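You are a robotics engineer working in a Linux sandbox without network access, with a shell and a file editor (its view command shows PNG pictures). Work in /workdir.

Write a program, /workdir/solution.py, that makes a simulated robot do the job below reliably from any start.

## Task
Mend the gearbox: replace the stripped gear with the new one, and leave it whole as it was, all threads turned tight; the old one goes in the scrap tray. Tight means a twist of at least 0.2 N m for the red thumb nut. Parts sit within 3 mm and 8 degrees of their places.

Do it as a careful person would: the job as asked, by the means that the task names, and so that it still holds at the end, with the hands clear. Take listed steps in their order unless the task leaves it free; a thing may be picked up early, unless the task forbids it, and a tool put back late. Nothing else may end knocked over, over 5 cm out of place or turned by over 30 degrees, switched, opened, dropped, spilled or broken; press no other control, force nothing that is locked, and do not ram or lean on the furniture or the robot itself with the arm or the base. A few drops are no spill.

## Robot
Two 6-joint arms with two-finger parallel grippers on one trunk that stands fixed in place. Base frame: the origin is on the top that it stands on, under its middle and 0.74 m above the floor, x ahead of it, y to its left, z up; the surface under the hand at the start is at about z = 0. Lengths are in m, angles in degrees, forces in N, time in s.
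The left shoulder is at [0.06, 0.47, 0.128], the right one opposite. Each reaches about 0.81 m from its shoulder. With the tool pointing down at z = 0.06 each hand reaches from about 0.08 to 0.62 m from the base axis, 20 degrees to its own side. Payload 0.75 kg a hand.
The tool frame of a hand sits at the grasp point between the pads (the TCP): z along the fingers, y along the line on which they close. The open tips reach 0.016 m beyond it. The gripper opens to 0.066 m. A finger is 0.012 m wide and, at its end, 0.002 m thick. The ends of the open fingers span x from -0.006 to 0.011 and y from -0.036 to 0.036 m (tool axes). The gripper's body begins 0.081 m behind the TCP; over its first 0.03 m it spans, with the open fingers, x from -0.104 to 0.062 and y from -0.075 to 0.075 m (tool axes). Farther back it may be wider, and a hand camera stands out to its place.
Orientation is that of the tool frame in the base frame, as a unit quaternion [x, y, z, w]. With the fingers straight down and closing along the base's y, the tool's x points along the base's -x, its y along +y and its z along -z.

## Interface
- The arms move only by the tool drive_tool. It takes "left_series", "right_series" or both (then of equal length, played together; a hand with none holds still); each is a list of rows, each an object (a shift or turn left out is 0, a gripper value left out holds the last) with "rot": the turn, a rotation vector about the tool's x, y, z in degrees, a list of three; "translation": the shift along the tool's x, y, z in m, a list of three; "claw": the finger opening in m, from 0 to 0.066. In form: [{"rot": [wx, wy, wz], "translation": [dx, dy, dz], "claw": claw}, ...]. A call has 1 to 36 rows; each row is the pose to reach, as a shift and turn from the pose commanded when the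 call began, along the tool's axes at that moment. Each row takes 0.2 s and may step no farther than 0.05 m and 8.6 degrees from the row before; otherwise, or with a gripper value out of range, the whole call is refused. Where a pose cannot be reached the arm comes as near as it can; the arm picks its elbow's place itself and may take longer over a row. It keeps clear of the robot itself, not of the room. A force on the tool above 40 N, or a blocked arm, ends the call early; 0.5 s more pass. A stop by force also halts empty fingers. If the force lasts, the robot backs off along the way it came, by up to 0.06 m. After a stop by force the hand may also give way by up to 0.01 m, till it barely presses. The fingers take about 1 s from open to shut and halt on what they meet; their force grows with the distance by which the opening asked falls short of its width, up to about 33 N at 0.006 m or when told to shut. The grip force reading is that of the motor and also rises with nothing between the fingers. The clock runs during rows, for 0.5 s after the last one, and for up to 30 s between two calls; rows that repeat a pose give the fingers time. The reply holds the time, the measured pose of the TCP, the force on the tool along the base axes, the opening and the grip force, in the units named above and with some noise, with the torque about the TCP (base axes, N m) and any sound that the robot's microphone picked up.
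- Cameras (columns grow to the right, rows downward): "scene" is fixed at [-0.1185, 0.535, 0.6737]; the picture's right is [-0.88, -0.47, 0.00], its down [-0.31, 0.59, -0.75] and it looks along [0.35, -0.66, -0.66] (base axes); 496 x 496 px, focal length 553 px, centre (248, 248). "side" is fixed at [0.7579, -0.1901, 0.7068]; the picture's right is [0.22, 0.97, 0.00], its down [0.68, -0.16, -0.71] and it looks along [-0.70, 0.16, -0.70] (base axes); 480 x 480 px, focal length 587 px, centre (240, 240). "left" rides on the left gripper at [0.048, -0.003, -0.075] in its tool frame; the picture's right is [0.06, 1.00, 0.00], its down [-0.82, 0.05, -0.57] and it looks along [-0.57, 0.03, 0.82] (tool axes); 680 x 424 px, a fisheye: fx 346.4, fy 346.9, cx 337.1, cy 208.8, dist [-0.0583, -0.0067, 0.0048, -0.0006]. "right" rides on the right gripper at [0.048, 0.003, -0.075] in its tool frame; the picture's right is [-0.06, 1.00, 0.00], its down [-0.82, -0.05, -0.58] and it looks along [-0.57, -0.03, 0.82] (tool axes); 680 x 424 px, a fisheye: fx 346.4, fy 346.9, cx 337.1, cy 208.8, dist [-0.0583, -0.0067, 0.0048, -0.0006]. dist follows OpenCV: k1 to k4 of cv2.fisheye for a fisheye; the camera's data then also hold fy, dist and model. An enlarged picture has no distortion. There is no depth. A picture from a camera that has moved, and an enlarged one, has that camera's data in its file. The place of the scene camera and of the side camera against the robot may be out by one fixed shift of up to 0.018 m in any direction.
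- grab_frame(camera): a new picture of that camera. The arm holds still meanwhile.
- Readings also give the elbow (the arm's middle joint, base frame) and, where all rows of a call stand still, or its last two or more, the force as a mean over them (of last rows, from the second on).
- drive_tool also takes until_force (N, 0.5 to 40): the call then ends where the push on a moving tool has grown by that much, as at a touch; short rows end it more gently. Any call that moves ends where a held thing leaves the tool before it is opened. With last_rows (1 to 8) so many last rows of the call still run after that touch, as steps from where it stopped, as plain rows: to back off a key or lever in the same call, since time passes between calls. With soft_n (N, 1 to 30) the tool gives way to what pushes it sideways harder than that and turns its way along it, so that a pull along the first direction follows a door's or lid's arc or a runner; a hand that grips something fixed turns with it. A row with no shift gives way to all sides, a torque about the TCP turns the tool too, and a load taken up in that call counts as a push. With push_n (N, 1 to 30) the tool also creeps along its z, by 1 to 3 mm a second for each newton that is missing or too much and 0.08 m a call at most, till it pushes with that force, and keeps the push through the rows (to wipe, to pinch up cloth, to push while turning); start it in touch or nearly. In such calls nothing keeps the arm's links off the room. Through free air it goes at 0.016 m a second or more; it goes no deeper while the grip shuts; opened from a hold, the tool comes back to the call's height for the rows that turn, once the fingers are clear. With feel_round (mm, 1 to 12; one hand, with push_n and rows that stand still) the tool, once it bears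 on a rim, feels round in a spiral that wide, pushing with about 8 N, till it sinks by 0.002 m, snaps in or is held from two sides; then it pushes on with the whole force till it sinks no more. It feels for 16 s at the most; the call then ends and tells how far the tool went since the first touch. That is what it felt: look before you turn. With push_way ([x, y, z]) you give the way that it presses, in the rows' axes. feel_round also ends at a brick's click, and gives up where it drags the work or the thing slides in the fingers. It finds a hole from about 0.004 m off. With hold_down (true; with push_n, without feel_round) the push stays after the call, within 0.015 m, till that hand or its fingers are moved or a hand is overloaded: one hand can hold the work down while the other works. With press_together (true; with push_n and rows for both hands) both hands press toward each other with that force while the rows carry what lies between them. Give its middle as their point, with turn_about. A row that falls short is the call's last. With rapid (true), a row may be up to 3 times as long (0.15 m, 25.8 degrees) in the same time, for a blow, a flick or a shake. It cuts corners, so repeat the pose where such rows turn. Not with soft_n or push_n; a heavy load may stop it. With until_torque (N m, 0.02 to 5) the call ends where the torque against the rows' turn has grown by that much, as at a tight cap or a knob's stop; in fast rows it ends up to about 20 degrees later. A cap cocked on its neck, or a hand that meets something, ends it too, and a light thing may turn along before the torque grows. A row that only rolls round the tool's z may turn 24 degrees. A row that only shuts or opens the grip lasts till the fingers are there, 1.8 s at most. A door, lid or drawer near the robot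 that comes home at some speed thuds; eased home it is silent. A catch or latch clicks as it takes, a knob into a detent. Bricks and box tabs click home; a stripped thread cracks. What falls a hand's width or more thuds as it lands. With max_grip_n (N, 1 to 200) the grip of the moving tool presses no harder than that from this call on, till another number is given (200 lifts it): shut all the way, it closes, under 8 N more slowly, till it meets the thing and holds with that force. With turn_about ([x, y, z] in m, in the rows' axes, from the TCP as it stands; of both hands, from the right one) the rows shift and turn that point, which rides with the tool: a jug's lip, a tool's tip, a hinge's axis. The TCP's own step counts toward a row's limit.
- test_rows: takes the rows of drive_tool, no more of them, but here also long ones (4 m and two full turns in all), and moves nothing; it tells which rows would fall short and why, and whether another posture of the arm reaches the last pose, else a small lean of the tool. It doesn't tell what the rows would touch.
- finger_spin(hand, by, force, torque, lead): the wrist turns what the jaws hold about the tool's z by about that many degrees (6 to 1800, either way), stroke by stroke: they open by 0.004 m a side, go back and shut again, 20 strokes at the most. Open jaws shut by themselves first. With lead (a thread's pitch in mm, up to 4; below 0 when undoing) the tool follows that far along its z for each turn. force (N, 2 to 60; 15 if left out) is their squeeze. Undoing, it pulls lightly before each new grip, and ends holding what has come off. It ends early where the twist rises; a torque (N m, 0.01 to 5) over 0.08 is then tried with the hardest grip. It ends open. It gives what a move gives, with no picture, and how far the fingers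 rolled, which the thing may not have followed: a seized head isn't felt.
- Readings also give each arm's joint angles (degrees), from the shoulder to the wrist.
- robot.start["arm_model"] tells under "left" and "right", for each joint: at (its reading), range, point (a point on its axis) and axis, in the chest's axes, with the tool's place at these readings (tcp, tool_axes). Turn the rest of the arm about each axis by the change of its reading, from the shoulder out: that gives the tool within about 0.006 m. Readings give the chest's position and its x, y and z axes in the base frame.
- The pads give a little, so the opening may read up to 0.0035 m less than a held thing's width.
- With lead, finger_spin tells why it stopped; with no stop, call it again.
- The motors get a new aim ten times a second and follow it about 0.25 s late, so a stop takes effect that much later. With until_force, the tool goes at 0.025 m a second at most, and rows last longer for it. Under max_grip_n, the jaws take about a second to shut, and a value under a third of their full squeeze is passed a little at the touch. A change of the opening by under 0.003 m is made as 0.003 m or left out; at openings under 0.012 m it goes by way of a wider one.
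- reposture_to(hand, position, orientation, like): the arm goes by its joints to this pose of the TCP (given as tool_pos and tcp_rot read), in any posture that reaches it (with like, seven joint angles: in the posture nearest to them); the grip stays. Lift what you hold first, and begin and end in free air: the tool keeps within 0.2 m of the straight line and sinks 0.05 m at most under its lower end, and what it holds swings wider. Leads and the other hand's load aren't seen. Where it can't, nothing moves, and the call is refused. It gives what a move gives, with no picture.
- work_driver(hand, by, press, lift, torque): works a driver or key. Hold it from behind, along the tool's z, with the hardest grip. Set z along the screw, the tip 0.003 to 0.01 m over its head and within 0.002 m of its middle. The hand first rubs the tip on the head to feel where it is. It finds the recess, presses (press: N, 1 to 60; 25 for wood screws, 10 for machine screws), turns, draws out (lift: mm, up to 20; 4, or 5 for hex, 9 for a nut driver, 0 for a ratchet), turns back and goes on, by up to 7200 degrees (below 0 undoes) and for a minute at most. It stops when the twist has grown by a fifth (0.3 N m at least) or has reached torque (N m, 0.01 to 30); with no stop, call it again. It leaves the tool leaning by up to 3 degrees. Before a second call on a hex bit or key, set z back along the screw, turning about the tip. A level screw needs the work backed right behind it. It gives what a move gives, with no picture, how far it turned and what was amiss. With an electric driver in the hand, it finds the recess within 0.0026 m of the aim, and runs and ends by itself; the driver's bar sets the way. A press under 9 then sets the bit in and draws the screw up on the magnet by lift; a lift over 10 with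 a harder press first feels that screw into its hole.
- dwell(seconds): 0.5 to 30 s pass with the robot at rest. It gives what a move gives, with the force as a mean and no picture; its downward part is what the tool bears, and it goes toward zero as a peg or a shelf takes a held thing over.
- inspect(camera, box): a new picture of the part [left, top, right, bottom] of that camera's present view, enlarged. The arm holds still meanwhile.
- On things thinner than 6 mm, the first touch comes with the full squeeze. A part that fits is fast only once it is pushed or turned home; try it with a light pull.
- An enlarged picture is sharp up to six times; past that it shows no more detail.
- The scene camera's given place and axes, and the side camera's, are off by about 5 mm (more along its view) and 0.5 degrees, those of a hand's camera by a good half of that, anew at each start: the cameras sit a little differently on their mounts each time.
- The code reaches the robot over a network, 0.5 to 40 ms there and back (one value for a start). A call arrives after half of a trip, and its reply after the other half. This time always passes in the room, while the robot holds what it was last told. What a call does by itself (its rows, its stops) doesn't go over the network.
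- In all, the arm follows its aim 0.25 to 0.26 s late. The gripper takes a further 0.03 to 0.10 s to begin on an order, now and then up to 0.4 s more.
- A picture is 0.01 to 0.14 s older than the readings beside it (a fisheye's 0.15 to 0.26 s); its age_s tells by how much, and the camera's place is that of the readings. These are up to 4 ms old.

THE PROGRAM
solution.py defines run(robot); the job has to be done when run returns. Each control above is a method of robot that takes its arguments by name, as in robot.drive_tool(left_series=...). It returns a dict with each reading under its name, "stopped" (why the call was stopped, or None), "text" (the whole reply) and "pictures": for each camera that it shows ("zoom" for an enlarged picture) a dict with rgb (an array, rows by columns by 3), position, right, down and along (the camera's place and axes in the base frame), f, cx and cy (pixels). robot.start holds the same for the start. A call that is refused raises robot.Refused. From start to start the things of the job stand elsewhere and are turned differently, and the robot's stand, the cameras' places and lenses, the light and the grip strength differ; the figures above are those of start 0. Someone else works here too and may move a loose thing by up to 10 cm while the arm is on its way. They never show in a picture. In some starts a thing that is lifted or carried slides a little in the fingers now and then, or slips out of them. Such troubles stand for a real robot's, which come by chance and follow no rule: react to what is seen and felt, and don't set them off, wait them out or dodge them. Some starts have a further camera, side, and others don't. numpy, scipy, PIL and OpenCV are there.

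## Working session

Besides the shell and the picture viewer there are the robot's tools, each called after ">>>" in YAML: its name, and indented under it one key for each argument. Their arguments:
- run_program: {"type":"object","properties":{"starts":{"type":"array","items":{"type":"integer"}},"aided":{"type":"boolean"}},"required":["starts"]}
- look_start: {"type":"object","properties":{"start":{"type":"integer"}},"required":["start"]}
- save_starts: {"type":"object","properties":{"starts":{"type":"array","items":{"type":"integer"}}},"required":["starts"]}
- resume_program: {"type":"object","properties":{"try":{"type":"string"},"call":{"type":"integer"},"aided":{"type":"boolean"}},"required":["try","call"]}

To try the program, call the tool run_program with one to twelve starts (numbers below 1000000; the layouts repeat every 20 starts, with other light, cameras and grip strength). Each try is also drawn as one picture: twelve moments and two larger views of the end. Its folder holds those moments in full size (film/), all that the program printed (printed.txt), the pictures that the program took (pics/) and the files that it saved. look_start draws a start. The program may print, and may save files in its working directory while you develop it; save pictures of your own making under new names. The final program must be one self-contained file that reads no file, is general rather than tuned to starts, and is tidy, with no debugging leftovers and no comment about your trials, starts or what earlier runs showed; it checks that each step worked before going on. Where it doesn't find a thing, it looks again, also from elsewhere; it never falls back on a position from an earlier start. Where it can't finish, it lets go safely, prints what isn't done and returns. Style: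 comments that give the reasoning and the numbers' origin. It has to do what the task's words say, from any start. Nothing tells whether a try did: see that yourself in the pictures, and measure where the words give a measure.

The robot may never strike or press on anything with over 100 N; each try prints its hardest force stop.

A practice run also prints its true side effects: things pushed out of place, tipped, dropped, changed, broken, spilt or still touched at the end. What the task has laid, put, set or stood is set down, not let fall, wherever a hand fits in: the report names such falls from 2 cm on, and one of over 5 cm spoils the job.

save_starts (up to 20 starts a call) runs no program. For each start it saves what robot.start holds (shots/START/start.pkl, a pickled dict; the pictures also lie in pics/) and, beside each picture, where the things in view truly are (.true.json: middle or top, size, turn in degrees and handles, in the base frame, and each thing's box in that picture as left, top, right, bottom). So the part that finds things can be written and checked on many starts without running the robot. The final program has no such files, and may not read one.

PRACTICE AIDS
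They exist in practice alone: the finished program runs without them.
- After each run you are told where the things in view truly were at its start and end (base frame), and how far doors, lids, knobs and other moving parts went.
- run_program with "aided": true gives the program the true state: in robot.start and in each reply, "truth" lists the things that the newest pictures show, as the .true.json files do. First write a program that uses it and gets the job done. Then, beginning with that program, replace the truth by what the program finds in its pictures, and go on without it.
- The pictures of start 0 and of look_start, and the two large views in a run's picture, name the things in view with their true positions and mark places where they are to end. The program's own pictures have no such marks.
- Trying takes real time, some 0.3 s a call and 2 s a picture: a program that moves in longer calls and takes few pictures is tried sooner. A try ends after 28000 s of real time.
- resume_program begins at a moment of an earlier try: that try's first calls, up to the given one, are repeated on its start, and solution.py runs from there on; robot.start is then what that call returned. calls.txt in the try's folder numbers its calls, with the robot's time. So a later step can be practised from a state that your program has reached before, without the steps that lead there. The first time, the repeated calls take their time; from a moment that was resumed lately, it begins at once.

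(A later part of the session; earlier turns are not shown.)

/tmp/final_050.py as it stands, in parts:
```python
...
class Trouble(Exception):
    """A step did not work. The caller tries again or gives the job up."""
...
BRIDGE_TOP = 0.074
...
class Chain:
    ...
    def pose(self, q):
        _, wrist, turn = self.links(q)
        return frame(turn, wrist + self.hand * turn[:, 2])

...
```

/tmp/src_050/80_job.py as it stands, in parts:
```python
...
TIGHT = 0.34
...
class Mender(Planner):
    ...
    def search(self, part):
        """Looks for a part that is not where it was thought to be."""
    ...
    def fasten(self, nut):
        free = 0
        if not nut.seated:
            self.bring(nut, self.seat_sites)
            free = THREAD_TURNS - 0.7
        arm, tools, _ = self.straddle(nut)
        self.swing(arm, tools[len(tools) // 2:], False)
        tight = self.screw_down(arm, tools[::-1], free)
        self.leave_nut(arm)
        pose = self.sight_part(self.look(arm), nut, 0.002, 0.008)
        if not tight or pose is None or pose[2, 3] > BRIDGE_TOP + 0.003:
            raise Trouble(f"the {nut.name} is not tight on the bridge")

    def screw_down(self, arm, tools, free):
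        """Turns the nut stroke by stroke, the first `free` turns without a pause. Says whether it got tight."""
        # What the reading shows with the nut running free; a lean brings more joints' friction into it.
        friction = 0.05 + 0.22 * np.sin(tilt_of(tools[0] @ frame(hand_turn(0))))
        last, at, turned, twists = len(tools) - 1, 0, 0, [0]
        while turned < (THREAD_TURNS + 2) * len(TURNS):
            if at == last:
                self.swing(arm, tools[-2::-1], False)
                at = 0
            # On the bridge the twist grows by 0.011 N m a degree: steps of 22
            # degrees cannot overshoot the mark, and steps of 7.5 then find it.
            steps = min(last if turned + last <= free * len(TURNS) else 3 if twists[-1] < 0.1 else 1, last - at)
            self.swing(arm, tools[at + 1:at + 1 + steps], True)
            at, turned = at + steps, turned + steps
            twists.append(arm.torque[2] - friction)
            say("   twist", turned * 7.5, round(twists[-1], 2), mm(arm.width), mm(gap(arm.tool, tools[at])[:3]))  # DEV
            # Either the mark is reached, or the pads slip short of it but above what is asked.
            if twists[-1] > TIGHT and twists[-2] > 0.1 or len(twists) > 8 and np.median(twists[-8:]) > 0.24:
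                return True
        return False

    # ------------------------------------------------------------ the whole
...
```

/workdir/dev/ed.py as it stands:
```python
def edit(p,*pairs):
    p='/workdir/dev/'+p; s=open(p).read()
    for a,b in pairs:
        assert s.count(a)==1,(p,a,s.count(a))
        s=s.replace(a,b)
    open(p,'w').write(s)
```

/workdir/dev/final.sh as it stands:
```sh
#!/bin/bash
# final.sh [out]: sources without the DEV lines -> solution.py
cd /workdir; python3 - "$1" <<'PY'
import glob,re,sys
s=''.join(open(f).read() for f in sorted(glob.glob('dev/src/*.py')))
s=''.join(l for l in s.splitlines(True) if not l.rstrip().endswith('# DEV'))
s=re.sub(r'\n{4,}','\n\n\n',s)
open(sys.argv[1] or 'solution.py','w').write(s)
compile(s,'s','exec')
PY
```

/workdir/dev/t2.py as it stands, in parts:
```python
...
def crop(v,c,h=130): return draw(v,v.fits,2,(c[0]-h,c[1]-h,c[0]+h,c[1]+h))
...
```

>>> save_starts:
  starts: [340,341,342,343,344,345,346,347,348,349,350,351,352,353,354,355,356,357,358,359]

```text
shots/340: start.pkl, pics/000_scene.true.json, pics/000_right.true.json, pics/000_left.true.json, pics/000_side.true.json
shots/341: start.pkl, pics/000_scene.true.json, pics/000_right.true.json, pics/000_left.true.json, pics/000_side.true.json
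shots/342: start.pkl, pics/000_scene.true.json, pics/000_right.true.json, pics/000_left.true.json, pics/000_side.true.json
shots/343: start.pkl, pics/000_scene.true.json, pics/000_right.true.json, pics/000_left.true.json, pics/000_side.true.json
shots/344: start.pkl, pics/000_scene.true.json, pics/000_right.true.json, pics/000_left.true.json, pics/000_side.true.json
shots/345: start.pkl, pics/000_scene.true.json, pics/000_right.true.json, pics/000_left.true.json, pics/000_side.true.json
shots/346: start.pkl, pics/000_scene.true.json, pics/000_right.true.json, pics/000_left.true.json, pics/000_side.true.json
shots/347: start.pkl, pics/000_scene.true.json, pics/000_right.true.json, pics/000_left.true.json, pics/000_side.true.json
shots/348: start.pkl, pics/000_scene.true.json, pics/000_right.true.json, pics/000_left.true.json, pics/000_side.true.json
shots/349: start.pkl, pics/000_scene.true.json, pics/000_right.true.json, pics/000_left.true.json, pics/000_side.true.json
shots/350: start.pkl, pics/000_scene.true.json, pics/000_right.true.json, pics/000_left.true.json, pics/000_side.true.json
shots/351: start.pkl, pics/000_scene.true.json, pics/000_right.true.json, pics/000_left.true.json, pics/000_side.true.json
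shots/352: start.pkl, pics/000_scene.true.json, pics/000_right.true.json, pics/000_left.true.json, pics/000_side.true.json
shots/353: start.pkl, pics/000_scene.true.json, pics/000_right.true.json, pics/000_left.true.json, pics/000_side.true.json
shots/354: start.pkl, pics/000_scene.true.json, pics/000_right.true.json, pics/000_left.true.json, pics/000_side.true.json
shots/355: start.pkl, pics/000_scene.true.json, pics/000_right.true.json, pics/000_left.true.json, pics/000_side.true.json
shots/356: start.pkl, pics/000_scene.true.json, pics/000_right.true.json, pics/000_left.true.json, pics/000_side.true.json
shots/357: start.pkl, pics/000_scene.true.json, pics/000_right.true.json, pics/000_left.true.json, pics/000_side.true.json
shots/358: start.pkl, pics/000_scene.true.json, pics/000_right.true.json, pics/000_left.true.json, pics/000_side.true.json
shots/359: start.pkl, pics/000_scene.true.json, pics/000_right.true.json, pics/000_left.true.json, pics/000_side.true.json
```

>>> save_starts:
  starts: [360,361,362,363,364,365,366,367,368,369,370,371,372,373,374,375,376,377,378,379]

```text
shots/360: start.pkl, pics/000_scene.true.json, pics/000_right.true.json, pics/000_left.true.json, pics/000_side.true.json
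shots/361: start.pkl, pics/000_scene.true.json, pics/000_right.true.json, pics/000_left.true.json, pics/000_side.true.json
shots/362: start.pkl, pics/000_scene.true.json, pics/000_right.true.json, pics/000_left.true.json, pics/000_side.true.json
shots/363: start.pkl, pics/000_scene.true.json, pics/000_right.true.json, pics/000_left.true.json, pics/000_side.true.json
shots/364: start.pkl, pics/000_scene.true.json, pics/000_right.true.json, pics/000_left.true.json, pics/000_side.true.json
shots/365: start.pkl, pics/000_scene.true.json, pics/000_right.true.json, pics/000_left.true.json, pics/000_side.true.json
shots/366: start.pkl, pics/000_scene.true.json, pics/000_right.true.json, pics/000_left.true.json, pics/000_side.true.json
shots/367: start.pkl, pics/000_scene.true.json, pics/000_right.true.json, pics/000_left.true.json, pics/000_side.true.json
shots/368: start.pkl, pics/000_scene.true.json, pics/000_right.true.json, pics/000_left.true.json, pics/000_side.true.json
shots/369: start.pkl, pics/000_scene.true.json, pics/000_right.true.json, pics/000_left.true.json, pics/000_side.true.json
shots/370: start.pkl, pics/000_scene.true.json, pics/000_right.true.json, pics/000_left.true.json, pics/000_side.true.json
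shots/371: start.pkl, pics/000_scene.true.json, pics/000_right.true.json, pics/000_left.true.json, pics/000_side.true.json
shots/372: start.pkl, pics/000_scene.true.json, pics/000_right.true.json, pics/000_left.true.json, pics/000_side.true.json
shots/373: start.pkl, pics/000_scene.true.json, pics/000_right.true.json, pics/000_left.true.json, pics/000_side.true.json
shots/374: start.pkl, pics/000_scene.true.json, pics/000_right.true.json, pics/000_left.true.json, pics/000_side.true.json
shots/375: start.pkl, pics/000_scene.true.json, pics/000_right.true.json, pics/000_left.true.json, pics/000_side.true.json
shots/376: start.pkl, pics/000_scene.true.json, pics/000_right.true.json, pics/000_left.true.json, pics/000_side.true.json
shots/377: start.pkl, pics/000_scene.true.json, pics/000_right.true.json, pics/000_left.true.json, pics/000_side.true.json
shots/378: start.pkl, pics/000_scene.true.json, pics/000_right.true.json, pics/000_left.true.json, pics/000_side.true.json
shots/379: start.pkl, pics/000_scene.true.json, pics/000_right.true.json, pics/000_left.true.json, pics/000_side.true.json
```

>>> save_starts:
  starts: [380,381,382,383,384,385,386,387,388,389,390,391,392,393,394,395,396,397,398,399]

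```text
shots/380: start.pkl, pics/000_scene.true.json, pics/000_right.true.json, pics/000_left.true.json, pics/000_side.true.json
shots/381: start.pkl, pics/000_scene.true.json, pics/000_right.true.json, pics/000_left.true.json, pics/000_side.true.json
shots/382: start.pkl, pics/000_scene.true.json, pics/000_right.true.json, pics/000_left.true.json, pics/000_side.true.json
shots/383: start.pkl, pics/000_scene.true.json, pics/000_right.true.json, pics/000_left.true.json, pics/000_side.true.json
shots/384: start.pkl, pics/000_scene.true.json, pics/000_right.true.json, pics/000_left.true.json, pics/000_side.true.json
shots/385: start.pkl, pics/000_scene.true.json, pics/000_right.true.json, pics/000_left.true.json, pics/000_side.true.json
shots/386: start.pkl, pics/000_scene.true.json, pics/000_right.true.json, pics/000_left.true.json, pics/000_side.true.json
shots/387: start.pkl, pics/000_scene.true.json, pics/000_right.true.json, pics/000_left.true.json, pics/000_side.true.json
shots/388: start.pkl, pics/000_scene.true.json, pics/000_right.true.json, pics/000_left.true.json, pics/000_side.true.json
shots/389: start.pkl, pics/000_scene.true.json, pics/000_right.true.json, pics/000_left.true.json, pics/000_side.true.json
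shots/390: start.pkl, pics/000_scene.true.json, pics/000_right.true.json, pics/000_left.true.json, pics/000_side.true.json
shots/391: start.pkl, pics/000_scene.true.json, pics/000_right.true.json, pics/000_left.true.json, pics/000_side.true.json
shots/392: start.pkl, pics/000_scene.true.json, pics/000_right.true.json, pics/000_left.true.json, pics/000_side.true.json
shots/393: start.pkl, pics/000_scene.true.json, pics/000_right.true.json, pics/000_left.true.json, pics/000_side.true.json
shots/394: start.pkl, pics/000_scene.true.json, pics/000_right.true.json, pics/000_left.true.json, pics/000_side.true.json
shots/395: start.pkl, pics/000_scene.true.json, pics/000_right.true.json, pics/000_left.true.json, pics/000_side.true.json
shots/396: start.pkl, pics/000_scene.true.json, pics/000_right.true.json, pics/000_left.true.json, pics/000_side.true.json
shots/397: start.pkl, pics/000_scene.true.json, pics/000_right.true.json, pics/000_left.true.json, pics/000_side.true.json
shots/398: start.pkl, pics/000_scene.true.json, pics/000_right.true.json, pics/000_left.true.json, pics/000_side.true.json
shots/399: start.pkl, pics/000_scene.true.json, pics/000_right.true.json, pics/000_left.true.json, pics/000_side.true.json
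```

```bash
cd /workdir; export OMP_NUM_THREADS=1 OPENBLAS_NUM_THREADS=1; cat > dev/bright.py <<'E'
import glob,os,numpy as np,cv2
from PIL import Image
rows={}
fs={}
for d in glob.glob('shots/*')+sorted(glob.glob('runs/0[2-9]*_start*')):
    s=int(d.split('/')[-1].split('start')[-1])
    if os.path.exists(d+'/pics/000_left.png'): fs.setdefault(s,d)
for s,d in fs.items():
    for c in ('left','right'):
        a=np.array(Image.open(f'{d}/pics/000_{c}.png').convert('RGB')).astype(np.float32)
        b=cv2.blur(a,(5,5)); r,g,bl=b[...,0],b[...,1],b[...,2]
        m=(g>r*1.2)&(g>bl*1.03)&(g>60); m[140:]=0
        hp=(a-b).mean(-1)
        gy=cv2.Sobel(a.mean(-1),cv2.CV_32F,1,0); 
        rows[s,c]=(*np.median(a[m],0),1.48*np.median(np.abs(hp[m])),np.percentile(np.abs(gy),99.7)/np.median(a[m].mean(-1)))
K=list(rows);A=np.array([rows[k] for k in K])
def show(name,v,n=7):
    o=np.argsort(v); f=lambda i:'%d%s:%.2f'%(K[i][0],K[i][1][0],v[i])
    print(name,'low',' '.join(map(f,o[:n])),'| high',' '.join(map(f,o[::-1][:n])))
print(len(fs))
show('light',A[:,:3].mean(1),10); show('r/g',A[:,0]/A[:,1]); show('b/g',A[:,2]/A[:,1]); show('noise',A[:,3]); show('noise/l',100*A[:,3]/A[:,:3].mean(1)); show('sharp',A[:,4])
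E
timeout 500 python3 dev/bright.py
```

```text
202
light low 16r:97.33 361r:100.67 5l:101.00 312r:101.33 141r:102.00 125r:102.67 24l:104.67 54r:105.00 316r:105.00 28l:105.67 | high 358l:190.33 15r:189.33 333r:184.33 11l:178.33 320l:178.00 51r:177.00 368r:175.33 389l:173.00 104l:172.00 360l:169.33
r/g low 312r:0.47 316l:0.49 353r:0.49 136r:0.50 119r:0.50 136l:0.50 118l:0.50 | high 131r:0.63 17l:0.63 31l:0.62 106r:0.61 164l:0.61 315r:0.61 24l:0.61
b/g low 52l:0.73 388l:0.74 21l:0.74 130l:0.74 363r:0.74 141r:0.74 336l:0.75 | high 347l:0.93 325r:0.91 312r:0.89 386r:0.88 307r:0.88 329l:0.88 347r:0.88
noise low 21l:0.71 16l:0.73 340r:0.73 17l:0.75 28l:0.75 52r:0.75 355r:0.75 | high 131l:2.62 167l:2.55 354l:2.53 394l:2.49 339r:2.47 368r:2.45 110l:2.43
noise/l low 168l:0.51 313r:0.52 37r:0.53 375r:0.53 10r:0.54 319r:0.54 17l:0.54 | high 141r:2.32 1r:2.14 363l:2.08 23l:2.03 366r:1.95 110l:1.95 340l:1.93
sharp low 372l:2.31 32r:2.39 172l:2.39 15r:2.44 112r:2.45 329l:2.46 359l:2.47 | high 336r:5.18 348r:5.15 362r:5.03 27l:4.93 106l:4.92 374l:4.86 367l:4.84
```

```bash
cd /workdir/dev; python3 - <<'E'
exec(open('ed.py').read())
edit('src/80_job.py',
('''        tight = self.screw_down(arm, tools[::-1], free)
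''','''        twist = self.screw_down(arm, tools[::-1], free)
'''),
('''        if not tight or pose is None or pose[2, 3] > BRIDGE_TOP + 0.003:
            raise Trouble(f"the {nut.name} is not tight on the bridge")
''','''        if twist is None or pose is None or pose[2, 3] > BRIDGE_TOP + 0.003:
            raise Trouble(f"the {nut.name} is not tight on the bridge")
        print(f"The {nut.name} is tight, with a twist of {twist:.2f} N m.")
'''),
('''the first `free` turns without a pause. Says whether it got tight."""''','''the first `free` turns without a pause. Gives its twist once tight."""'''),
('''            # Either the mark is reached, or the pads slip short of it but above what is asked.
            if twists[-1] > TIGHT and twists[-2] > 0.1 or len(twists) > 8 and np.median(twists[-8:]) > 0.24:
                return True
        return False
''','''            if twists[-1] > TIGHT and twists[-2] > 0.1:
                return twists[-1]
            if len(twists) > 8 and np.median(twists[-8:]) > 0.24:
                return np.median(twists[-8:])  # the pads slip short of the mark, but above what is asked
        return None
'''))
E
./final.sh /tmp/f.py; awk 'length>120' /tmp/f.py | wc -l; diff /tmp/f.py /tmp/final_050.py | wc -l; ./build.sh /workdir/dev/full.py; cat full.py | head -60
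```

```text
0
25
import sys, traceback, builtins
STOP=globals().get('STOP',0)
def run(robot):
    log=open('log.txt','w',buffering=1)
    if BLOB: robot,M=restore(robot,BLOB)
    else: robot=Counted(robot); M=Mender(robot)
    def say(*a): builtins.print('[%d %.0f]'%(robot.n,robot.clock),*a,file=log)
    def shout(*a): say(*a); builtins.print('[%d]'%robot.n,*a)
    globals()['say']=say; globals()['print']=lambda *a: None if a[0].startswith('Trouble') else say(*a)
    views=[]
    if globals().get('sabotage'): sabotage(robot,M,say)
    def flush(keep=0):
        while len(views)>keep:
            n,v=views.pop(0); cv2.imwrite('v%03d.jpg'%n,draw(v,1.0))
            builtins.print('     v%03d'%n,v.arm.side,[(round(float(f.share),2),f.met) for f in v.fits],file=log)
    pic=Arm.picture
    def picture(a):
        flush(4 if len(M.steps)==14 else 0); v=pic(a); views.append((robot.n,v)); return v
    Arm.picture=picture
    for name in ('take','set_down','put_on','straddle','search','hand_over'):
        def wrap(name,f):
            def g(s,part,*a,**k):
                flush(); say(name,part.name,part.hand and part.hand.side); return f(s,part,*a,**k)
            g.__name__=name; return g
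        setattr(Mender,name,wrap(name,getattr(Mender,name)))
    init=Trouble.__init__
    def tinit(s,m): shout('TROUBLE',m); Exception.__init__(s,m)
    Trouble.__init__=tinit
    class Stop(Exception): pass
    def stage(s):
        flush(); checkpoint(robot,'%02d'%(14-len(s.steps)),s)
        if 14-len(s.steps)==STOP: raise Stop()
    Mender.stage=stage
    t0=time.process_time()
    try:
        M.mend(); builtins.print('DONE' if not M.steps else 'GAVE UP '+M.steps[0][0])
        if M.steps: checkpoint(robot,'end',M); M.give_up()
    except Stop: pass
    except Exception: shout(traceback.format_exc()[-700:]); checkpoint(robot,'end',M)
    flush(); builtins.print('cpu',round(time.process_time()-t0))
    pickle.dump(LOG,open('moves.pkl','wb'))
    g=M.ground; cv2.imwrite('map.png',np.dstack([g.heights*900,g.ever_bare*150,g.now_bare*60])[::-1,::-1].astype('uint8'))
```

>>> run_program:
  starts: [358,333,320,368,347,325,312,361,363,372,329,389]
  aided: false

```text
start 358: the program ran to its end; ended at 962 s after 476 calls; force stops 0; side effects: none; picture: runs/056_start358/film.png
truly, at the start (base frame, m): new gear middle [0.211, -0.153, 0.011], turned 7.0 degrees; middle gear middle [0.25, -0.002, 0.042], turned -90.0 degrees; output gear middle [0.25, -0.038, 0.053], turned -90.0 degrees; bearing bridge middle [0.25, 0.0, 0.07], turned -90.0 degrees; red thumb nut middle [0.25, 0.084, 0.081], turned -90.0 degrees; red thumb nut middle [0.25, -0.084, 0.081], turned -90.0 degrees; stripped gear middle [0.25, 0.034, 0.031], turned -90.0 degrees; scrap tray top [0.276, 0.252, 0.004], turned -63.0 degrees; scrap tray middle [0.276, 0.252, 0.015], turned -63.0 degrees; leaflet middle [0.509, 0.016, 0.133], turned -92.0 degrees; gearbox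 case middle [0.281, 0.0, 0.05], turned -90.0 degrees
truly, at the end (base frame, m): new gear middle [0.25, 0.034, 0.031], turned 12.0 degrees; middle gear middle [0.25, -0.002, 0.042], turned -91.0 degrees; output gear middle [0.25, -0.038, 0.053], turned -76.0 degrees; bearing bridge middle [0.25, 0.001, 0.069], turned -90.0 degrees; red thumb nut middle [0.25, 0.084, 0.081], turned -121.0 degrees; red thumb nut middle [0.25, -0.084, 0.081], turned -110.0 degrees; stripped gear middle [0.276, 0.252, 0.015], turned -75.0 degrees; scrap tray top [0.276, 0.252, 0.004], turned -63.0 degrees; scrap tray middle [0.276, 0.252, 0.015], turned -63.0 degrees; hex bolt middle [0.487, -0.517, 0.009], turned -90.0 degrees; parts bin middle [0.5, -0.55, 0.043], turned -88.0 degrees; hex bolt middle [0.51, -0.516, 0.009], turned -86.0 degrees; parts bin middle [0.5, 0.55, 0.043], turned -92.0 degrees; hex bolt middle [0.576, -0.514, 0.009], turned -89.0 degrees
DONE
cpu 50

start 333: the program ran to its end; ended at 1155 s after 592 calls; force stops 0; side effects: none; picture: runs/056_start333/film.png
truly, at the start (base frame, m): new gear middle [0.326, -0.234, 0.011], turned -116.0 degrees; middle gear middle [0.35, -0.052, 0.042], turned -90.0 degrees; output gear middle [0.35, -0.088, 0.053], turned -90.0 degrees; bearing bridge middle [0.35, -0.05, 0.07], turned -90.0 degrees; red thumb nut middle [0.35, 0.034, 0.081], turned -90.0 degrees; red thumb nut middle [0.35, -0.134, 0.081], turned -90.0 degrees; stripped gear middle [0.35, -0.016, 0.031], turned -90.0 degrees; scrap tray top [0.276, 0.212, 0.004], turned -87.0 degrees; gearbox case middle [0.381, -0.05, 0.05], turned -90.0 degrees; scrap tray middle [0.276, 0.212, 0.015], turned -87.0 degrees; leaflet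 middle [0.583, 0.023, 0.133], turned -89.0 degrees
truly, at the end (base frame, m): new gear middle [0.35, -0.016, 0.031], turned -111.0 degrees; middle gear middle [0.35, -0.052, 0.042], turned -98.0 degrees; output gear middle [0.35, -0.088, 0.053], turned -91.0 degrees; bearing bridge middle [0.35, -0.05, 0.069], turned -90.0 degrees; red thumb nut middle [0.35, 0.034, 0.081], turned -166.0 degrees; red thumb nut middle [0.35, -0.134, 0.081], turned -143.0 degrees; stripped gear middle [0.276, 0.212, 0.015], turned 135.0 degrees; scrap tray top [0.276, 0.212, 0.004], turned -87.0 degrees; scrap tray middle [0.276, 0.212, 0.015], turned -87.0 degrees; limit switch middle [0.528, 0.545, 0.013], turned -90.0 degrees; hex bolt middle [0.587, -0.567, 0.009], turned -90.0 degrees; parts bin middle [0.6, 0.5, 0.043], turned -92.0 degrees; hex bolt middle [0.569, -0.63, 0.009], turned -87.0 degrees; hex bolt middle [0.61, -0.566, 0.009], turned -86.0 degrees; parts bin middle [0.6, -0.6, 0.043], turned -88.0 degrees
[280] TROUBLE the new gear is not down on its seat
[303] TROUBLE the new gear is not down on its seat
[327] TROUBLE the new gear is not down on its seat
[348] TROUBLE the new gear is not down on its seat
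DONE
cpu 61

start 320: the program ran to its end; ended at 967 s after 482 calls; force stops 0; side effects: none; picture: runs/056_start320/film.png
truly, at the start (base frame, m): new gear middle [0.281, -0.282, 0.011], turned -120.0 degrees; middle gear middle [0.25, -0.052, 0.042], turned -90.0 degrees; output gear middle [0.25, -0.088, 0.053], turned -90.0 degrees; bearing bridge middle [0.25, -0.05, 0.07], turned -90.0 degrees; red thumb nut middle [0.25, 0.034, 0.081], turned -90.0 degrees; red thumb nut middle [0.25, -0.134, 0.081], turned -90.0 degrees; stripped gear middle [0.25, -0.016, 0.031], turned -90.0 degrees; scrap tray top [0.233, 0.209, 0.004], turned -72.0 degrees; leaflet middle [0.47, -0.124, 0.133], turned -86.0 degrees; gearbox case middle [0.281, -0.05, 0.05], turned -90.0 degrees; scrap tray middle [0.233, 0.209, 0.015], turned -72.0 degrees
truly, at the end (base frame, m): new gear middle [0.25, -0.016, 0.031], turned -93.0 degrees; middle gear middle [0.25, -0.052, 0.042], turned -76.0 degrees; output gear middle [0.25, -0.088, 0.053], turned -83.0 degrees; bearing bridge middle [0.25, -0.05, 0.069], turned -91.0 degrees; red thumb nut middle [0.251, 0.034, 0.081], turned -126.0 degrees; red thumb nut middle [0.249, -0.134, 0.081], turned -132.0 degrees; stripped gear middle [0.234, 0.207, 0.015], turned -75.0 degrees; scrap tray top [0.233, 0.209, 0.004], turned -72.0 degrees; scrap tray middle [0.233, 0.209, 0.015], turned -72.0 degrees; parts bin middle [0.5, 0.5, 0.043], turned -92.0 degrees; parts bin middle [0.5, -0.6, 0.043], turned -88.0 degrees; leaflet middle [0.47, -0.124, 0.133], turned -86.0 degrees
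DONE
cpu 52

start 368: the program ran to its end; ended at 1421 s after 554 calls; force stops 0; side effects: none; picture: runs/056_start368/film.png
truly, at the start (base frame, m): new gear middle [0.032, -0.095, 0.011], turned -27.0 degrees; middle gear middle [0.15, -0.052, 0.042], turned -90.0 degrees; output gear middle [0.15, -0.088, 0.053], turned -90.0 degrees; bearing bridge middle [0.15, -0.05, 0.07], turned -90.0 degrees; red thumb nut middle [0.15, 0.034, 0.081], turned -90.0 degrees; red thumb nut middle [0.15, -0.134, 0.081], turned -90.0 degrees; stripped gear middle [0.15, -0.016, 0.031], turned -90.0 degrees; scrap tray top [0.159, 0.248, 0.004], turned -125.0 degrees; leaflet middle [0.377, -0.105, 0.133], turned -90.0 degrees; scrap tray middle [0.159, 0.248, 0.015], turned -125.0 degrees; gearbox case middle [0.181, -0.05, 0.05], turned -90.0 degrees; parts bin middle [0.4, 0.5, 0.043], turned -92.0 degrees
truly, at the end (base frame, m): new gear middle [0.15, -0.016, 0.031], turned 10.0 degrees; middle gear middle [0.15, -0.052, 0.042], turned -94.0 degrees; output gear middle [0.15, -0.088, 0.053], turned -114.0 degrees; bearing bridge middle [0.15, -0.05, 0.069], turned -91.0 degrees; red thumb nut middle [0.151, 0.034, 0.081], turned -118.0 degrees; red thumb nut middle [0.149, -0.134, 0.081], turned -96.0 degrees; stripped gear middle [0.156, 0.251, 0.015], turned -50.0 degrees; scrap tray top [0.159, 0.248, 0.004], turned -125.0 degrees; parts bin middle [0.4, 0.5, 0.043], turned -92.0 degrees; hex bolt middle [0.387, -0.566, 0.009], turned -90.0 degrees; parts bin middle [0.4, -0.6, 0.043], turned -88.0 degrees; scrap tray middle [0.159, 0.248, 0.015], turned -125.0 degrees; hex bolt middle [0.369, -0.63, 0.009], turned -87.0 degrees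; leaflet middle [0.377, -0.105, 0.133], turned -90.0 degrees
[314] TROUBLE the new gear is not where it was
DONE
cpu 49

start 347: the program ran to its end; ended at 1273 s after 533 calls; force stops 0; side effects: none; picture: runs/056_start347/film.png
truly, at the start (base frame, m): new gear middle [0.088, -0.306, 0.011], turned 105.0 degrees; middle gear middle [0.15, -0.052, 0.042], turned -90.0 degrees; output gear middle [0.15, -0.088, 0.053], turned -90.0 degrees; bearing bridge middle [0.15, -0.05, 0.07], turned -90.0 degrees; red thumb nut middle [0.15, 0.034, 0.081], turned -90.0 degrees; red thumb nut middle [0.15, -0.134, 0.081], turned -90.0 degrees; stripped gear middle [0.15, -0.016, 0.031], turned -90.0 degrees; scrap tray top [0.131, 0.163, 0.004], turned -76.0 degrees; leaflet middle [0.375, -0.102, 0.133], turned -85.0 degrees; gearbox case middle [0.181, -0.05, 0.05], turned -90.0 degrees; scrap tray middle [0.131, 0.163, 0.015], turned -76.0 degrees
truly, at the end (base frame, m): new gear middle [0.15, -0.015, 0.031], turned -35.0 degrees; middle gear middle [0.15, -0.052, 0.042], turned -83.0 degrees; output gear middle [0.15, -0.088, 0.053], turned -105.0 degrees; bearing bridge middle [0.151, -0.05, 0.069], turned -90.0 degrees; red thumb nut middle [0.15, 0.034, 0.081], turned -132.0 degrees; red thumb nut middle [0.15, -0.134, 0.081], turned -129.0 degrees; stripped gear middle [0.132, 0.161, 0.015], turned -8.0 degrees; scrap tray top [0.131, 0.163, 0.004], turned -76.0 degrees; limit switch middle [0.328, 0.545, 0.013], turned -90.0 degrees; parts bin middle [0.4, 0.5, 0.043], turned -92.0 degrees; parts bin middle [0.4, -0.6, 0.043], turned -88.0 degrees; hex bolt middle [0.369, -0.63, 0.009], turned -87.0 degrees; leaflet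 middle [0.375, -0.102, 0.133], turned -85.0 degrees; scrap tray middle [0.131, 0.163, 0.015], turned -76.0 degrees
[345] TROUBLE the bridge slipped out of the fingers
DONE
cpu 90

start 325: the program ran to its end; ended at 965 s after 478 calls; force stops 0; side effects: none; picture: runs/056_start325/film.png
truly, at the start (base frame, m): new gear middle [0.292, -0.244, 0.011], turned 29.0 degrees; middle gear middle [0.25, -0.052, 0.042], turned -90.0 degrees; output gear middle [0.25, -0.088, 0.053], turned -90.0 degrees; bearing bridge middle [0.25, -0.05, 0.07], turned -90.0 degrees; red thumb nut middle [0.25, 0.034, 0.081], turned -90.0 degrees; red thumb nut middle [0.25, -0.134, 0.081], turned -90.0 degrees; stripped gear middle [0.25, -0.016, 0.031], turned -90.0 degrees; scrap tray top [0.261, 0.246, 0.004], turned -73.0 degrees; gearbox case middle [0.281, -0.05, 0.05], turned -90.0 degrees; leaflet middle [0.494, -0.003, 0.133], turned -88.0 degrees; scrap tray middle [0.261, 0.246, 0.015], turned -73.0 degrees
truly, at the end (base frame, m): new gear middle [0.25, -0.016, 0.031], turned 56.0 degrees; middle gear middle [0.25, -0.052, 0.042], turned -146.0 degrees; output gear middle [0.25, -0.088, 0.053], turned -110.0 degrees; bearing bridge middle [0.25, -0.05, 0.069], turned -90.0 degrees; red thumb nut middle [0.251, 0.034, 0.081], turned -130.0 degrees; red thumb nut middle [0.249, -0.134, 0.081], turned -159.0 degrees; stripped gear middle [0.261, 0.246, 0.015], turned -68.0 degrees; scrap tray top [0.261, 0.246, 0.004], turned -73.0 degrees; scrap tray middle [0.261, 0.246, 0.015], turned -73.0 degrees; parts bin middle [0.5, 0.5, 0.043], turned -92.0 degrees; parts bin middle [0.5, -0.6, 0.043], turned -88.0 degrees; hex bolt middle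 [0.576, -0.564, 0.009], turned -89.0 degrees
DONE
cpu 49

start 312: the program ran to its end; ended at 1546 s after 609 calls; force stops 0; side effects: none; picture: runs/056_start312/film.png
truly, at the start (base frame, m): new gear middle [0.12, -0.255, 0.011], turned 164.0 degrees; middle gear middle [0.1, -0.102, 0.042], turned -90.0 degrees; output gear middle [0.1, -0.138, 0.053], turned -90.0 degrees; bearing bridge middle [0.1, -0.1, 0.07], turned -90.0 degrees; red thumb nut middle [0.1, -0.016, 0.081], turned -90.0 degrees; red thumb nut middle [0.1, -0.184, 0.081], turned -90.0 degrees; stripped gear middle [0.1, -0.066, 0.031], turned -90.0 degrees; scrap tray top [0.182, 0.135, 0.004], turned -96.0 degrees; parts bin middle [0.35, 0.45, 0.043], turned -92.0 degrees; limit switch middle [0.278, 0.495, 0.013], turned -90.0 degrees; limit switch middle [0.275, 0.41, 0.013], turned -93.0 degrees; limit switch middle [0.334, 0.409, 0.013], turned -94.0 degrees; limit switch middle [0.422, 0.405, 0.013], turned -89.0 degrees; hex bolt middle [0.337, -0.616, 0.009], turned -90.0 degrees; hex bolt middle [0.36, -0.616, 0.009], turned -86.0 degrees; parts bin middle [0.35, -0.65, 0.043], turned -88.0 degrees
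truly, at the end (base frame, m): new gear middle [0.1, -0.066, 0.031], turned 111.0 degrees; middle gear middle [0.1, -0.102, 0.042], turned -98.0 degrees; output gear middle [0.099, -0.138, 0.053], turned -33.0 degrees; bearing bridge middle [0.1, -0.1, 0.069], turned -90.0 degrees; red thumb nut middle [0.101, -0.016, 0.081], turned -92.0 degrees; red thumb nut middle [0.099, -0.184, 0.081], turned -99.0 degrees; stripped gear middle [0.182, 0.136, 0.015], turned 179.0 degrees; scrap tray top [0.182, 0.135, 0.004], turned -96.0 degrees; parts bin middle [0.35, 0.45, 0.043], turned -92.0 degrees; hex bolt middle [0.337, -0.616, 0.009], turned -90.0 degrees; hex bolt middle [0.36, -0.616, 0.009], turned -86.0 degrees; parts bin middle [0.35, -0.65, 0.043], turned -88.0 degrees; hex bolt middle [0.426, -0.614, 0.009], turned -89.0 degrees; hex bolt middle [0.319, -0.68, 0.009], turned -87.0 degrees; leaflet middle [0.36, -0.117, 0.133], turned -91.0 degrees; scrap tray middle [0.182, 0.135, 0.015], turned -96.0 degrees
[357] TROUBLE the output gear is not where it was
DONE
cpu 63

start 361: the program ran to its end; ended at 1314 s after 563 calls; force stops 0; side effects: none; picture: runs/056_start361/film.png
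truly, at the start (base frame, m): new gear middle [0.083, -0.117, 0.011], turned 14.0 degrees; middle gear middle [0.15, 0.048, 0.042], turned -90.0 degrees; output gear middle [0.15, 0.012, 0.053], turned -90.0 degrees; bearing bridge middle [0.15, 0.05, 0.07], turned -90.0 degrees; red thumb nut middle [0.15, 0.134, 0.081], turned -90.0 degrees; red thumb nut middle [0.15, -0.034, 0.081], turned -90.0 degrees; stripped gear middle [0.15, 0.084, 0.031], turned -90.0 degrees; scrap tray top [0.093, 0.277, 0.004], turned -73.0 degrees; parts bin middle [0.4, -0.5, 0.043], turned -88.0 degrees; hex bolt middle [0.388, -0.466, 0.009], turned -90.0 degrees; hex bolt middle [0.41, -0.466, 0.009], turned -86.0 degrees; hex bolt middle [0.369, -0.53, 0.009], turned -87.0 degrees; hex bolt middle [0.476, -0.464, 0.009], turned -89.0 degrees; limit switch middle [0.325, 0.56, 0.013], turned -93.0 degrees; scrap tray middle [0.093, 0.277, 0.015], turned -73.0 degrees; parts bin middle [0.4, -0.8, 0.043], turned -92.0 degrees
truly, at the end (base frame, m): new gear middle [0.15, 0.084, 0.031], turned 11.0 degrees; middle gear middle [0.15, 0.048, 0.042], turned -76.0 degrees; output gear middle [0.15, 0.012, 0.053], turned -67.0 degrees; bearing bridge middle [0.149, 0.05, 0.069], turned -90.0 degrees; red thumb nut middle [0.151, 0.134, 0.081], turned 172.0 degrees; red thumb nut middle [0.149, -0.034, 0.081], turned -136.0 degrees; stripped gear middle [0.093, 0.282, 0.015], turned -134.0 degrees; scrap tray top [0.093, 0.277, 0.004], turned -73.0 degrees; hex bolt middle [0.388, -0.466, 0.009], turned -90.0 degrees; parts bin middle [0.4, -0.5, 0.043], turned -88.0 degrees; hex bolt middle [0.369, -0.53, 0.009], turned -87.0 degrees; limit switch middle [0.325, 0.56, 0.013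], turned -93.0 degrees; hex bolt middle [0.41, -0.466, 0.009], turned -86.0 degrees; parts bin middle [0.4, 0.6, 0.043], turned -92.0 degrees; hex bolt middle [0.476, -0.464, 0.009], turned -89.0 degrees; limit switch middle [0.327, 0.645, 0.013], turned -90.0 degrees
[318] TROUBLE the output gear slipped out of the fingers
DONE
cpu 85

start 363: the program ran to its end; ended at 992 s after 482 calls; force stops 0; side effects: none; picture: runs/056_start363/film.png
truly, at the start (base frame, m): new gear middle [0.249, -0.145, 0.011], turned -93.0 degrees; middle gear middle [0.25, 0.048, 0.042], turned -90.0 degrees; output gear middle [0.25, 0.012, 0.053], turned -90.0 degrees; bearing bridge middle [0.25, 0.05, 0.07], turned -90.0 degrees; red thumb nut middle [0.25, 0.134, 0.081], turned -90.0 degrees; red thumb nut middle [0.25, -0.034, 0.081], turned -90.0 degrees; stripped gear middle [0.25, 0.084, 0.031], turned -90.0 degrees; scrap tray top [0.27, 0.26, 0.004], turned -105.0 degrees; gearbox case middle [0.281, 0.05, 0.05], turned -90.0 degrees; leaflet middle [0.487, 0.028, 0.133], turned -93.0 degrees; scrap tray middle [0.27, 0.26, 0.015], turned -105.0 degrees
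truly, at the end (base frame, m): new gear middle [0.25, 0.084, 0.031], turned 119.0 degrees; middle gear middle [0.25, 0.048, 0.042], turned -91.0 degrees; output gear middle [0.25, 0.012, 0.053], turned -83.0 degrees; bearing bridge middle [0.25, 0.05, 0.069], turned -90.0 degrees; red thumb nut middle [0.251, 0.134, 0.081], turned -111.0 degrees; red thumb nut middle [0.249, -0.034, 0.081], turned -127.0 degrees; stripped gear middle [0.269, 0.259, 0.015], turned -76.0 degrees; scrap tray top [0.27, 0.26, 0.004], turned -105.0 degrees; scrap tray middle [0.27, 0.26, 0.015], turned -105.0 degrees; hex bolt middle [0.469, -0.53, 0.009], turned -87.0 degrees; hex bolt middle [0.488, -0.466, 0.009], turned -90.0 degrees; parts bin middle [0.5, -0.5, 0.043], turned -88.0 degrees; hex bolt middle [0.51, -0.466, 0.009], turned -86.0 degrees; limit switch middle [0.427, 0.645, 0.013], turned -90.0 degrees; parts bin middle [0.5, 0.6, 0.043], turned -92.0 degrees; hex bolt middle [0.576, -0.464, 0.009], turned -89.0 degrees
DONE
cpu 54

start 372: the program ran to its end; ended at 1445 s after 562 calls; force stops 0; side effects: none; picture: runs/056_start372/film.png
truly, at the start (base frame, m): new gear middle [0.12, -0.255, 0.011], turned 164.0 degrees; middle gear middle [0.1, -0.102, 0.042], turned -90.0 degrees; output gear middle [0.1, -0.138, 0.053], turned -90.0 degrees; bearing bridge middle [0.1, -0.1, 0.07], turned -90.0 degrees; red thumb nut middle [0.1, -0.016, 0.081], turned -90.0 degrees; red thumb nut middle [0.1, -0.184, 0.081], turned -90.0 degrees; stripped gear middle [0.1, -0.066, 0.031], turned -90.0 degrees; scrap tray top [0.182, 0.135, 0.004], turned -96.0 degrees; parts bin middle [0.35, 0.45, 0.043], turned -92.0 degrees; limit switch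 middle [0.278, 0.495, 0.013], turned -90.0 degrees; limit switch middle [0.275, 0.41, 0.013], turned -93.0 degrees; limit switch middle [0.334, 0.409, 0.013], turned -94.0 degrees; limit switch middle [0.422, 0.405, 0.013], turned -89.0 degrees; leaflet middle [0.36, -0.117, 0.133], turned -91.0 degrees; parts bin middle [0.35, -0.65, 0.043], turned -88.0 degrees; gearbox case middle [0.131, -0.1, 0.05], turned -90.0 degrees
truly, at the end (base frame, m): new gear middle [0.1, -0.066, 0.031], turned -152.0 degrees; middle gear middle [0.1, -0.102, 0.042], turned -107.0 degrees; output gear middle [0.1, -0.138, 0.053], turned -117.0 degrees; bearing bridge middle [0.099, -0.1, 0.069], turned -90.0 degrees; red thumb nut middle [0.101, -0.016, 0.081], turned -103.0 degrees; red thumb nut middle [0.099, -0.184, 0.081], turned -90.0 degrees; stripped gear middle [0.182, 0.139, 0.015], turned 179.0 degrees; scrap tray top [0.182, 0.135, 0.004], turned -96.0 degrees; limit switch middle [0.278, 0.495, 0.013], turned -90.0 degrees; parts bin middle [0.35, 0.45, 0.043], turned -92.0 degrees; parts bin middle [0.35, -0.65, 0.043], turned -88.0 degrees; hex bolt middle [0.319, -0.68, 0.009], turned -87.0 degrees; leaflet middle [0.36, -0.117, 0.133], turned -91.0 degrees; scrap tray middle [0.182, 0.135, 0.015], turned -96.0 degrees
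[316] TROUBLE the new gear is not where it was
DONE
cpu 46

start 329: the program ran to its end; ended at 996 s after 487 calls; force stops 0; side effects: none; picture: runs/056_start329/film.png
truly, at the start (base frame, m): new gear middle [0.186, -0.323, 0.011], turned 93.0 degrees; middle gear middle [0.2, -0.102, 0.042], turned -90.0 degrees; output gear middle [0.2, -0.138, 0.053], turned -90.0 degrees; bearing bridge middle [0.2, -0.1, 0.07], turned -90.0 degrees; red thumb nut middle [0.2, -0.016, 0.081], turned -90.0 degrees; red thumb nut middle [0.2, -0.184, 0.081], turned -90.0 degrees; stripped gear middle [0.2, -0.066, 0.031], turned -90.0 degrees; scrap tray top [0.175, 0.174, 0.004], turned -93.0 degrees; parts bin middle [0.45, 0.45, 0.043], turned -92.0 degrees; limit switch middle [0.377, 0.495, 0.013], turned -90.0 degrees; limit switch middle [0.375, 0.41, 0.013], turned -93.0 degrees; limit switch middle [0.434, 0.41, 0.013], turned -94.0 degrees; leaflet middle [0.451, -0.12, 0.133], turned -94.0 degrees; limit switch middle [0.521, 0.406, 0.013], turned -89.0 degrees; gearbox case middle [0.231, -0.1, 0.05], turned -90.0 degrees; scrap tray middle [0.175, 0.174, 0.015], turned -93.0 degrees
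truly, at the end (base frame, m): new gear middle [0.2, -0.066, 0.031], turned 111.0 degrees; middle gear middle [0.2, -0.102, 0.042], turned -91.0 degrees; output gear middle [0.2, -0.138, 0.053], turned -91.0 degrees; bearing bridge middle [0.201, -0.1, 0.069], turned -90.0 degrees; red thumb nut middle [0.201, -0.016, 0.081], turned -137.0 degrees; red thumb nut middle [0.199, -0.184, 0.081], turned -114.0 degrees; stripped gear middle [0.181, 0.174, 0.015], turned 157.0 degrees; scrap tray top [0.175, 0.174, 0.004], turned -93.0 degrees; limit switch middle [0.377, 0.495, 0.013], turned -90.0 degrees; parts bin middle [0.45, 0.45, 0.043], turned -92.0 degrees; parts bin middle [0.45, -0.65, 0.043], turned -88.0 degrees; scrap tray middle [0.175, 0.174, 0.015], turned -93.0 degrees; hex bolt middle [0.419, -0.68, 0.009], turned -87.0 degrees; leaflet middle [0.451, -0.12, 0.133], turned -94.0 degrees; gearbox case middle [0.231, -0.1, 0.05], turned -90.0 degrees
DONE
cpu 53

start 389: the program ran to its end; ended at 1007 s after 499 calls; force stops 0; side effects: none; picture: runs/056_start389/film.png
truly, at the start (base frame, m): new gear middle [0.186, -0.323, 0.011], turned 93.0 degrees; middle gear middle [0.2, -0.102, 0.042], turned -90.0 degrees; output gear middle [0.2, -0.138, 0.053], turned -90.0 degrees; bearing bridge middle [0.2, -0.1, 0.07], turned -90.0 degrees; red thumb nut middle [0.2, -0.016, 0.081], turned -90.0 degrees; red thumb nut middle [0.2, -0.184, 0.081], turned -90.0 degrees; stripped gear middle [0.2, -0.066, 0.031], turned -90.0 degrees; scrap tray top [0.175, 0.174, 0.004], turned -93.0 degrees; parts bin middle [0.45, 0.45, 0.043], turned -92.0 degrees; limit switch middle [0.378, 0.495, 0.013], turned -90.0 degrees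; limit switch middle [0.375, 0.41, 0.013], turned -93.0 degrees; limit switch middle [0.434, 0.409, 0.013], turned -94.0 degrees; limit switch middle [0.522, 0.405, 0.013], turned -89.0 degrees; leaflet middle [0.451, -0.12, 0.133], turned -94.0 degrees; parts bin middle [0.45, -0.65, 0.043], turned -88.0 degrees; hex bolt middle [0.419, -0.68, 0.009], turned -87.0 degrees
truly, at the end (base frame, m): new gear middle [0.2, -0.066, 0.031], turned 111.0 degrees; middle gear middle [0.2, -0.102, 0.042], turned -102.0 degrees; output gear middle [0.2, -0.138, 0.053], turned -100.0 degrees; bearing bridge middle [0.2, -0.101, 0.069], turned -90.0 degrees; red thumb nut middle [0.201, -0.016, 0.081], turned -138.0 degrees; red thumb nut middle [0.199, -0.184, 0.081], turned -115.0 degrees; stripped gear middle [0.172, 0.172, 0.015], turned 157.0 degrees; scrap tray top [0.175, 0.174, 0.004], turned -93.0 degrees; parts bin middle [0.45, 0.45, 0.043], turned -92.0 degrees; parts bin middle [0.45, -0.65, 0.043], turned -88.0 degrees; scrap tray middle [0.175, 0.174, 0.015], turned -93.0 degrees; hex bolt middle [0.419, -0.68, 0.009], turned -87.0 degrees; leaflet middle [0.451, -0.12, 0.133], turned -94.0 degrees; gearbox case middle [0.231, -0.1, 0.05], turned -90.0 degrees
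DONE
cpu 46
```

```bash
cd /workdir; grep -h "is tight" runs/056_*/log.txt | grep -o "0\.[0-9]* N" | sort | uniq -c | tr '\n' ';'; echo; awk '/put_on new gear/{f=1} f' runs/056_start333/log.txt | grep -v "twist" | head -64 | cut -c1-130
```

```text
      1 0.34 N;      1 0.35 N;      2 0.36 N;      1 0.37 N;      1 0.38 N;      3 0.39 N;      4 0.40 N;      2 0.41 N;      2 0.42 N;      2 0.44 N;      3 0.45 N;      1 0.47 N;      1 0.52 N;
[264 553] put_on new gear right
[268 560]    load new gear 0.7 [-0.1  0.5  0.7] tilt 0.3 w 19.8 11
[273 571]    caught -6.3 [0.7 1.9 3.3] True
[276 578]    lowered 0.3 [ 5.1  7.  14.2]
     v268 right [(0.7, 80), (0.94, 237)]
[280 583]    part new gear 0.84 [-0.1  0.3  3.1] z 23.1
[280 583]       on pin [-0.2  0.2  3.3]
[280 583] TROUBLE the new gear is not down on its seat
     v280 right [(0.91, 260), (0.84, 127)]
[280 583] take new gear None
[284 586]    part new gear 0.76 [-0.   0.3  2.9] z 22.9
[284 586]       on pin [-0.1  0.2  3.3]
     v284 right [(0.91, 258), (0.76, 116)]
[290 599] put_on new gear right
[294 603]    load new gear 0.9 [-0.6 -0.1  1.6] tilt 0.4 w 19.8 1
[296 607]    caught -5.3 [ 4.4  6.2 -0.5] True
[299 614]    lowered 0.1 [ 4.   5.7 13.8]
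     v294 right [(0.9, 111), (0.95, 246)]
[303 619]    part new gear 0.85 [-0.1  0.4  3. ] z 23.0
[303 619]       on pin [-0.2  0.3  3.5]
[303 619] TROUBLE the new gear is not down on its seat
     v303 right [(0.93, 281), (0.85, 135)]
[303 619] take new gear None
[307 622]    part new gear 0.74 [-0.1  0.2  4.2] z 24.2
[307 622]       on pin [-0.1  0.1  4.4]
     v307 right [(0.92, 266), (0.74, 108)]
[312 634] put_on new gear right
[316 638]    load new gear 0.82 [-0.9 -0.2  3.5] tilt 0.2 w 19.5 11
[320 646]    caught -9.2 [1.6 3.1 3.3] True
[323 653]    lowered 0.9 [ 0.1 -0.4  9.7]
     v316 right [(0.82, 99), (0.95, 242)]
[327 658]    part new gear 0.81 [-0.3  0.1  3.1] z 23.1
[327 658]       on pin [-0.3  0.2  3. ]
[327 658] TROUBLE the new gear is not down on its seat
     v327 right [(0.93, 276), (0.81, 128)]
[327 658] take new gear None
[331 662]    part new gear 0.73 [-0.3  0.1  3.8] z 23.8
[331 662]       on pin [-0.2  0.1  3.7]
     v331 right [(0.91, 264), (0.73, 105)]
[336 673] put_on new gear right
[340 677]    load new gear 0.75 [-0.1 -0.2  2.5] tilt 0.3 w 19.5 11
[342 684]    caught -11.5 [ -7.6 -11.8  -2.3] True
[344 689]    lowered 0.9 [ 4.2  8.8 12.7]
     v340 right [(0.75, 82), (0.94, 231)]
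[348 694]    part new gear 0.81 [-0.2 -0.1  4.1] z 24.1
[348 694]       on pin [-0.2 -0.   3.8]
[348 694] TROUBLE the new gear is not down on its seat
     v348 right [(0.92, 269), (0.81, 121)]
[348 694] take new gear None
[352 697]    part new gear 0.76 [-0.2 -0.5  4.8] z 24.8
[352 697]       on pin [-0.  -0.3  3.9]
     v352 right [(0.93, 271), (0.76, 109)]
[357 709] put_on new gear right
[361 713]    load new gear 0.88 [-0.3  0.   3.2] tilt 0.1 w 19.5 1
[368 722]    caught -6.5 [-0.4  0.6  4.4] True
[371 728]    lowered -0.1 [ 3.2  6.1 11. ]
     v361 right [(0.88, 105), (0.95, 236)]
[375 734]    part new gear 0.86 [-0.2 -0.2  2.7] z 22.7
[375 734]       on pin [-0.1 -0.1  2.2]
     v375 right [(0.93, 272), (0.86, 134)]
[375 734] CK 08 call 375 t 733.6
[375 734] take middle gear None
[379 739]    part middle gear 0.9 [ 0.3  0.4 -0.1] z -0.1
     v379 right [(0.79, 89), (0.9, 149)]
```

```bash
cd /workdir; export OMP_NUM_THREADS=1; ls runs/056_start333/pics | awk -F_ '$1>=276 && $1<=290' | tr '\n' ' '; python3 - <<'E'
import glob,re,collections,numpy as np
D=collections.defaultdict(list)
for f in glob.glob('runs/0[345]*_start*/log.txt'):
    n=int(f.split('/')[1][:3])
    if n<36 or n in(46,48): continue
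    L=open(f).read().split('\n'); ctx=None
    for i,l in enumerate(L):
        m=re.search(r'\] (take|set_down|put_on|straddle|search|hand_over) ',l)
        if m: ctx=m.group(1)
        if 'on pin' in l and ctx in('put_on','take'):
            p=re.search(r'part (.*?) (\d\.\d+)',L[i-1]); z=float(re.search(r'on pin \[(.*)\]',l).group(1).split()[2])
            D[ctx,p.group(1).replace('first ','').replace('second ','')].append((z,f.split('/')[1]))
for k in sorted(D):
    v=sorted(D[k]); z=np.array([a for a,_ in v]); print(k,len(z),np.percentile(z,[0,5,50,95,100]).round(1),[(a,b[:3]+b[9:]) for a,b in v[-9:][::-2]])
E
python3 - <<'E'
from PIL import Image
import glob
a=Image.open('/workdir/runs/056_start333/v280.jpg'); print(a.size)
b=Image.open(sorted(f for f in glob.glob('/workdir/runs/056_start333/pics/*_right.png') if int(f.split('/')[-1][:3])<=280)[-1])
box=(200,60,480,280); o=Image.new('RGB',(1120,440)); o.paste(a.crop(box).resize((560,440),Image.BICUBIC),(0,0)); o.paste(b.crop(box).resize((560,440),Image.BICUBIC),(560,0)); o.save('/tmp/m.png')
E
```

```text
277_left.json 277_left.png 288_left.json 288_left.png ('put_on', 'middle gear') 47 [-1.6 -1.4 -0.7  0.3  0.5] [(0.5, '056325'), (0.3, '043122'), (0.2, '042115'), (0.1, '041106'), (-0.0, '041102')]
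('put_on', 'new gear') 45 [-1.3 -0.9  0.3  3.2  3.8] [(3.8, '056333'), (3.3, '056333'), (2.2, '056333'), (1.9, '043118'), (1.6, '041104')]
('put_on', 'nut') 86 [5.  5.4 6.  6.8 7.6] [(7.6, '04932'), (6.9, '045148'), (6.8, '049104'), (6.7, '042117'), (6.6, '056333')]
('put_on', 'output gear') 47 [-0.6 -0.5  0.4  1.   1.5] [(1.5, '041102'), (1.0, '043124'), (0.9, '041100'), (0.8, '042115'), (0.7, '047148')]
('take', 'middle gear') 54 [-2.3 -1.5 -0.6  0.   0.3] [(0.3, '041105'), (-0.0, '043125'), (-0.1, '043120'), (-0.2, '043128'), (-0.3, '056361')]
('take', 'new gear') 4 [3.3 3.4 3.8 4.3 4.4] [(4.4, '056333'), (3.7, '056333')]
('take', 'nut') 111 [4.8 5.1 5.7 6.6 7.2] [(7.2, '056312'), (6.9, '056368'), (6.6, '056389'), (6.5, '043120'), (6.4, '056372')]
('take', 'output gear') 55 [-0.5 -0.4  0.1  0.7  1.2] [(1.2, '041105'), (0.8, '049104'), (0.7, '043124'), (0.6, '041102'), (0.5, '047131')]
('take', 'stripped gear') 50 [-2.9 -1.7 -0.5  0.5  0.8] [(0.8, '043121'), (0.6, '043119'), (0.1, '043124'), (-0.0, '047147'), (-0.0, '043125')]
(680, 424)
```

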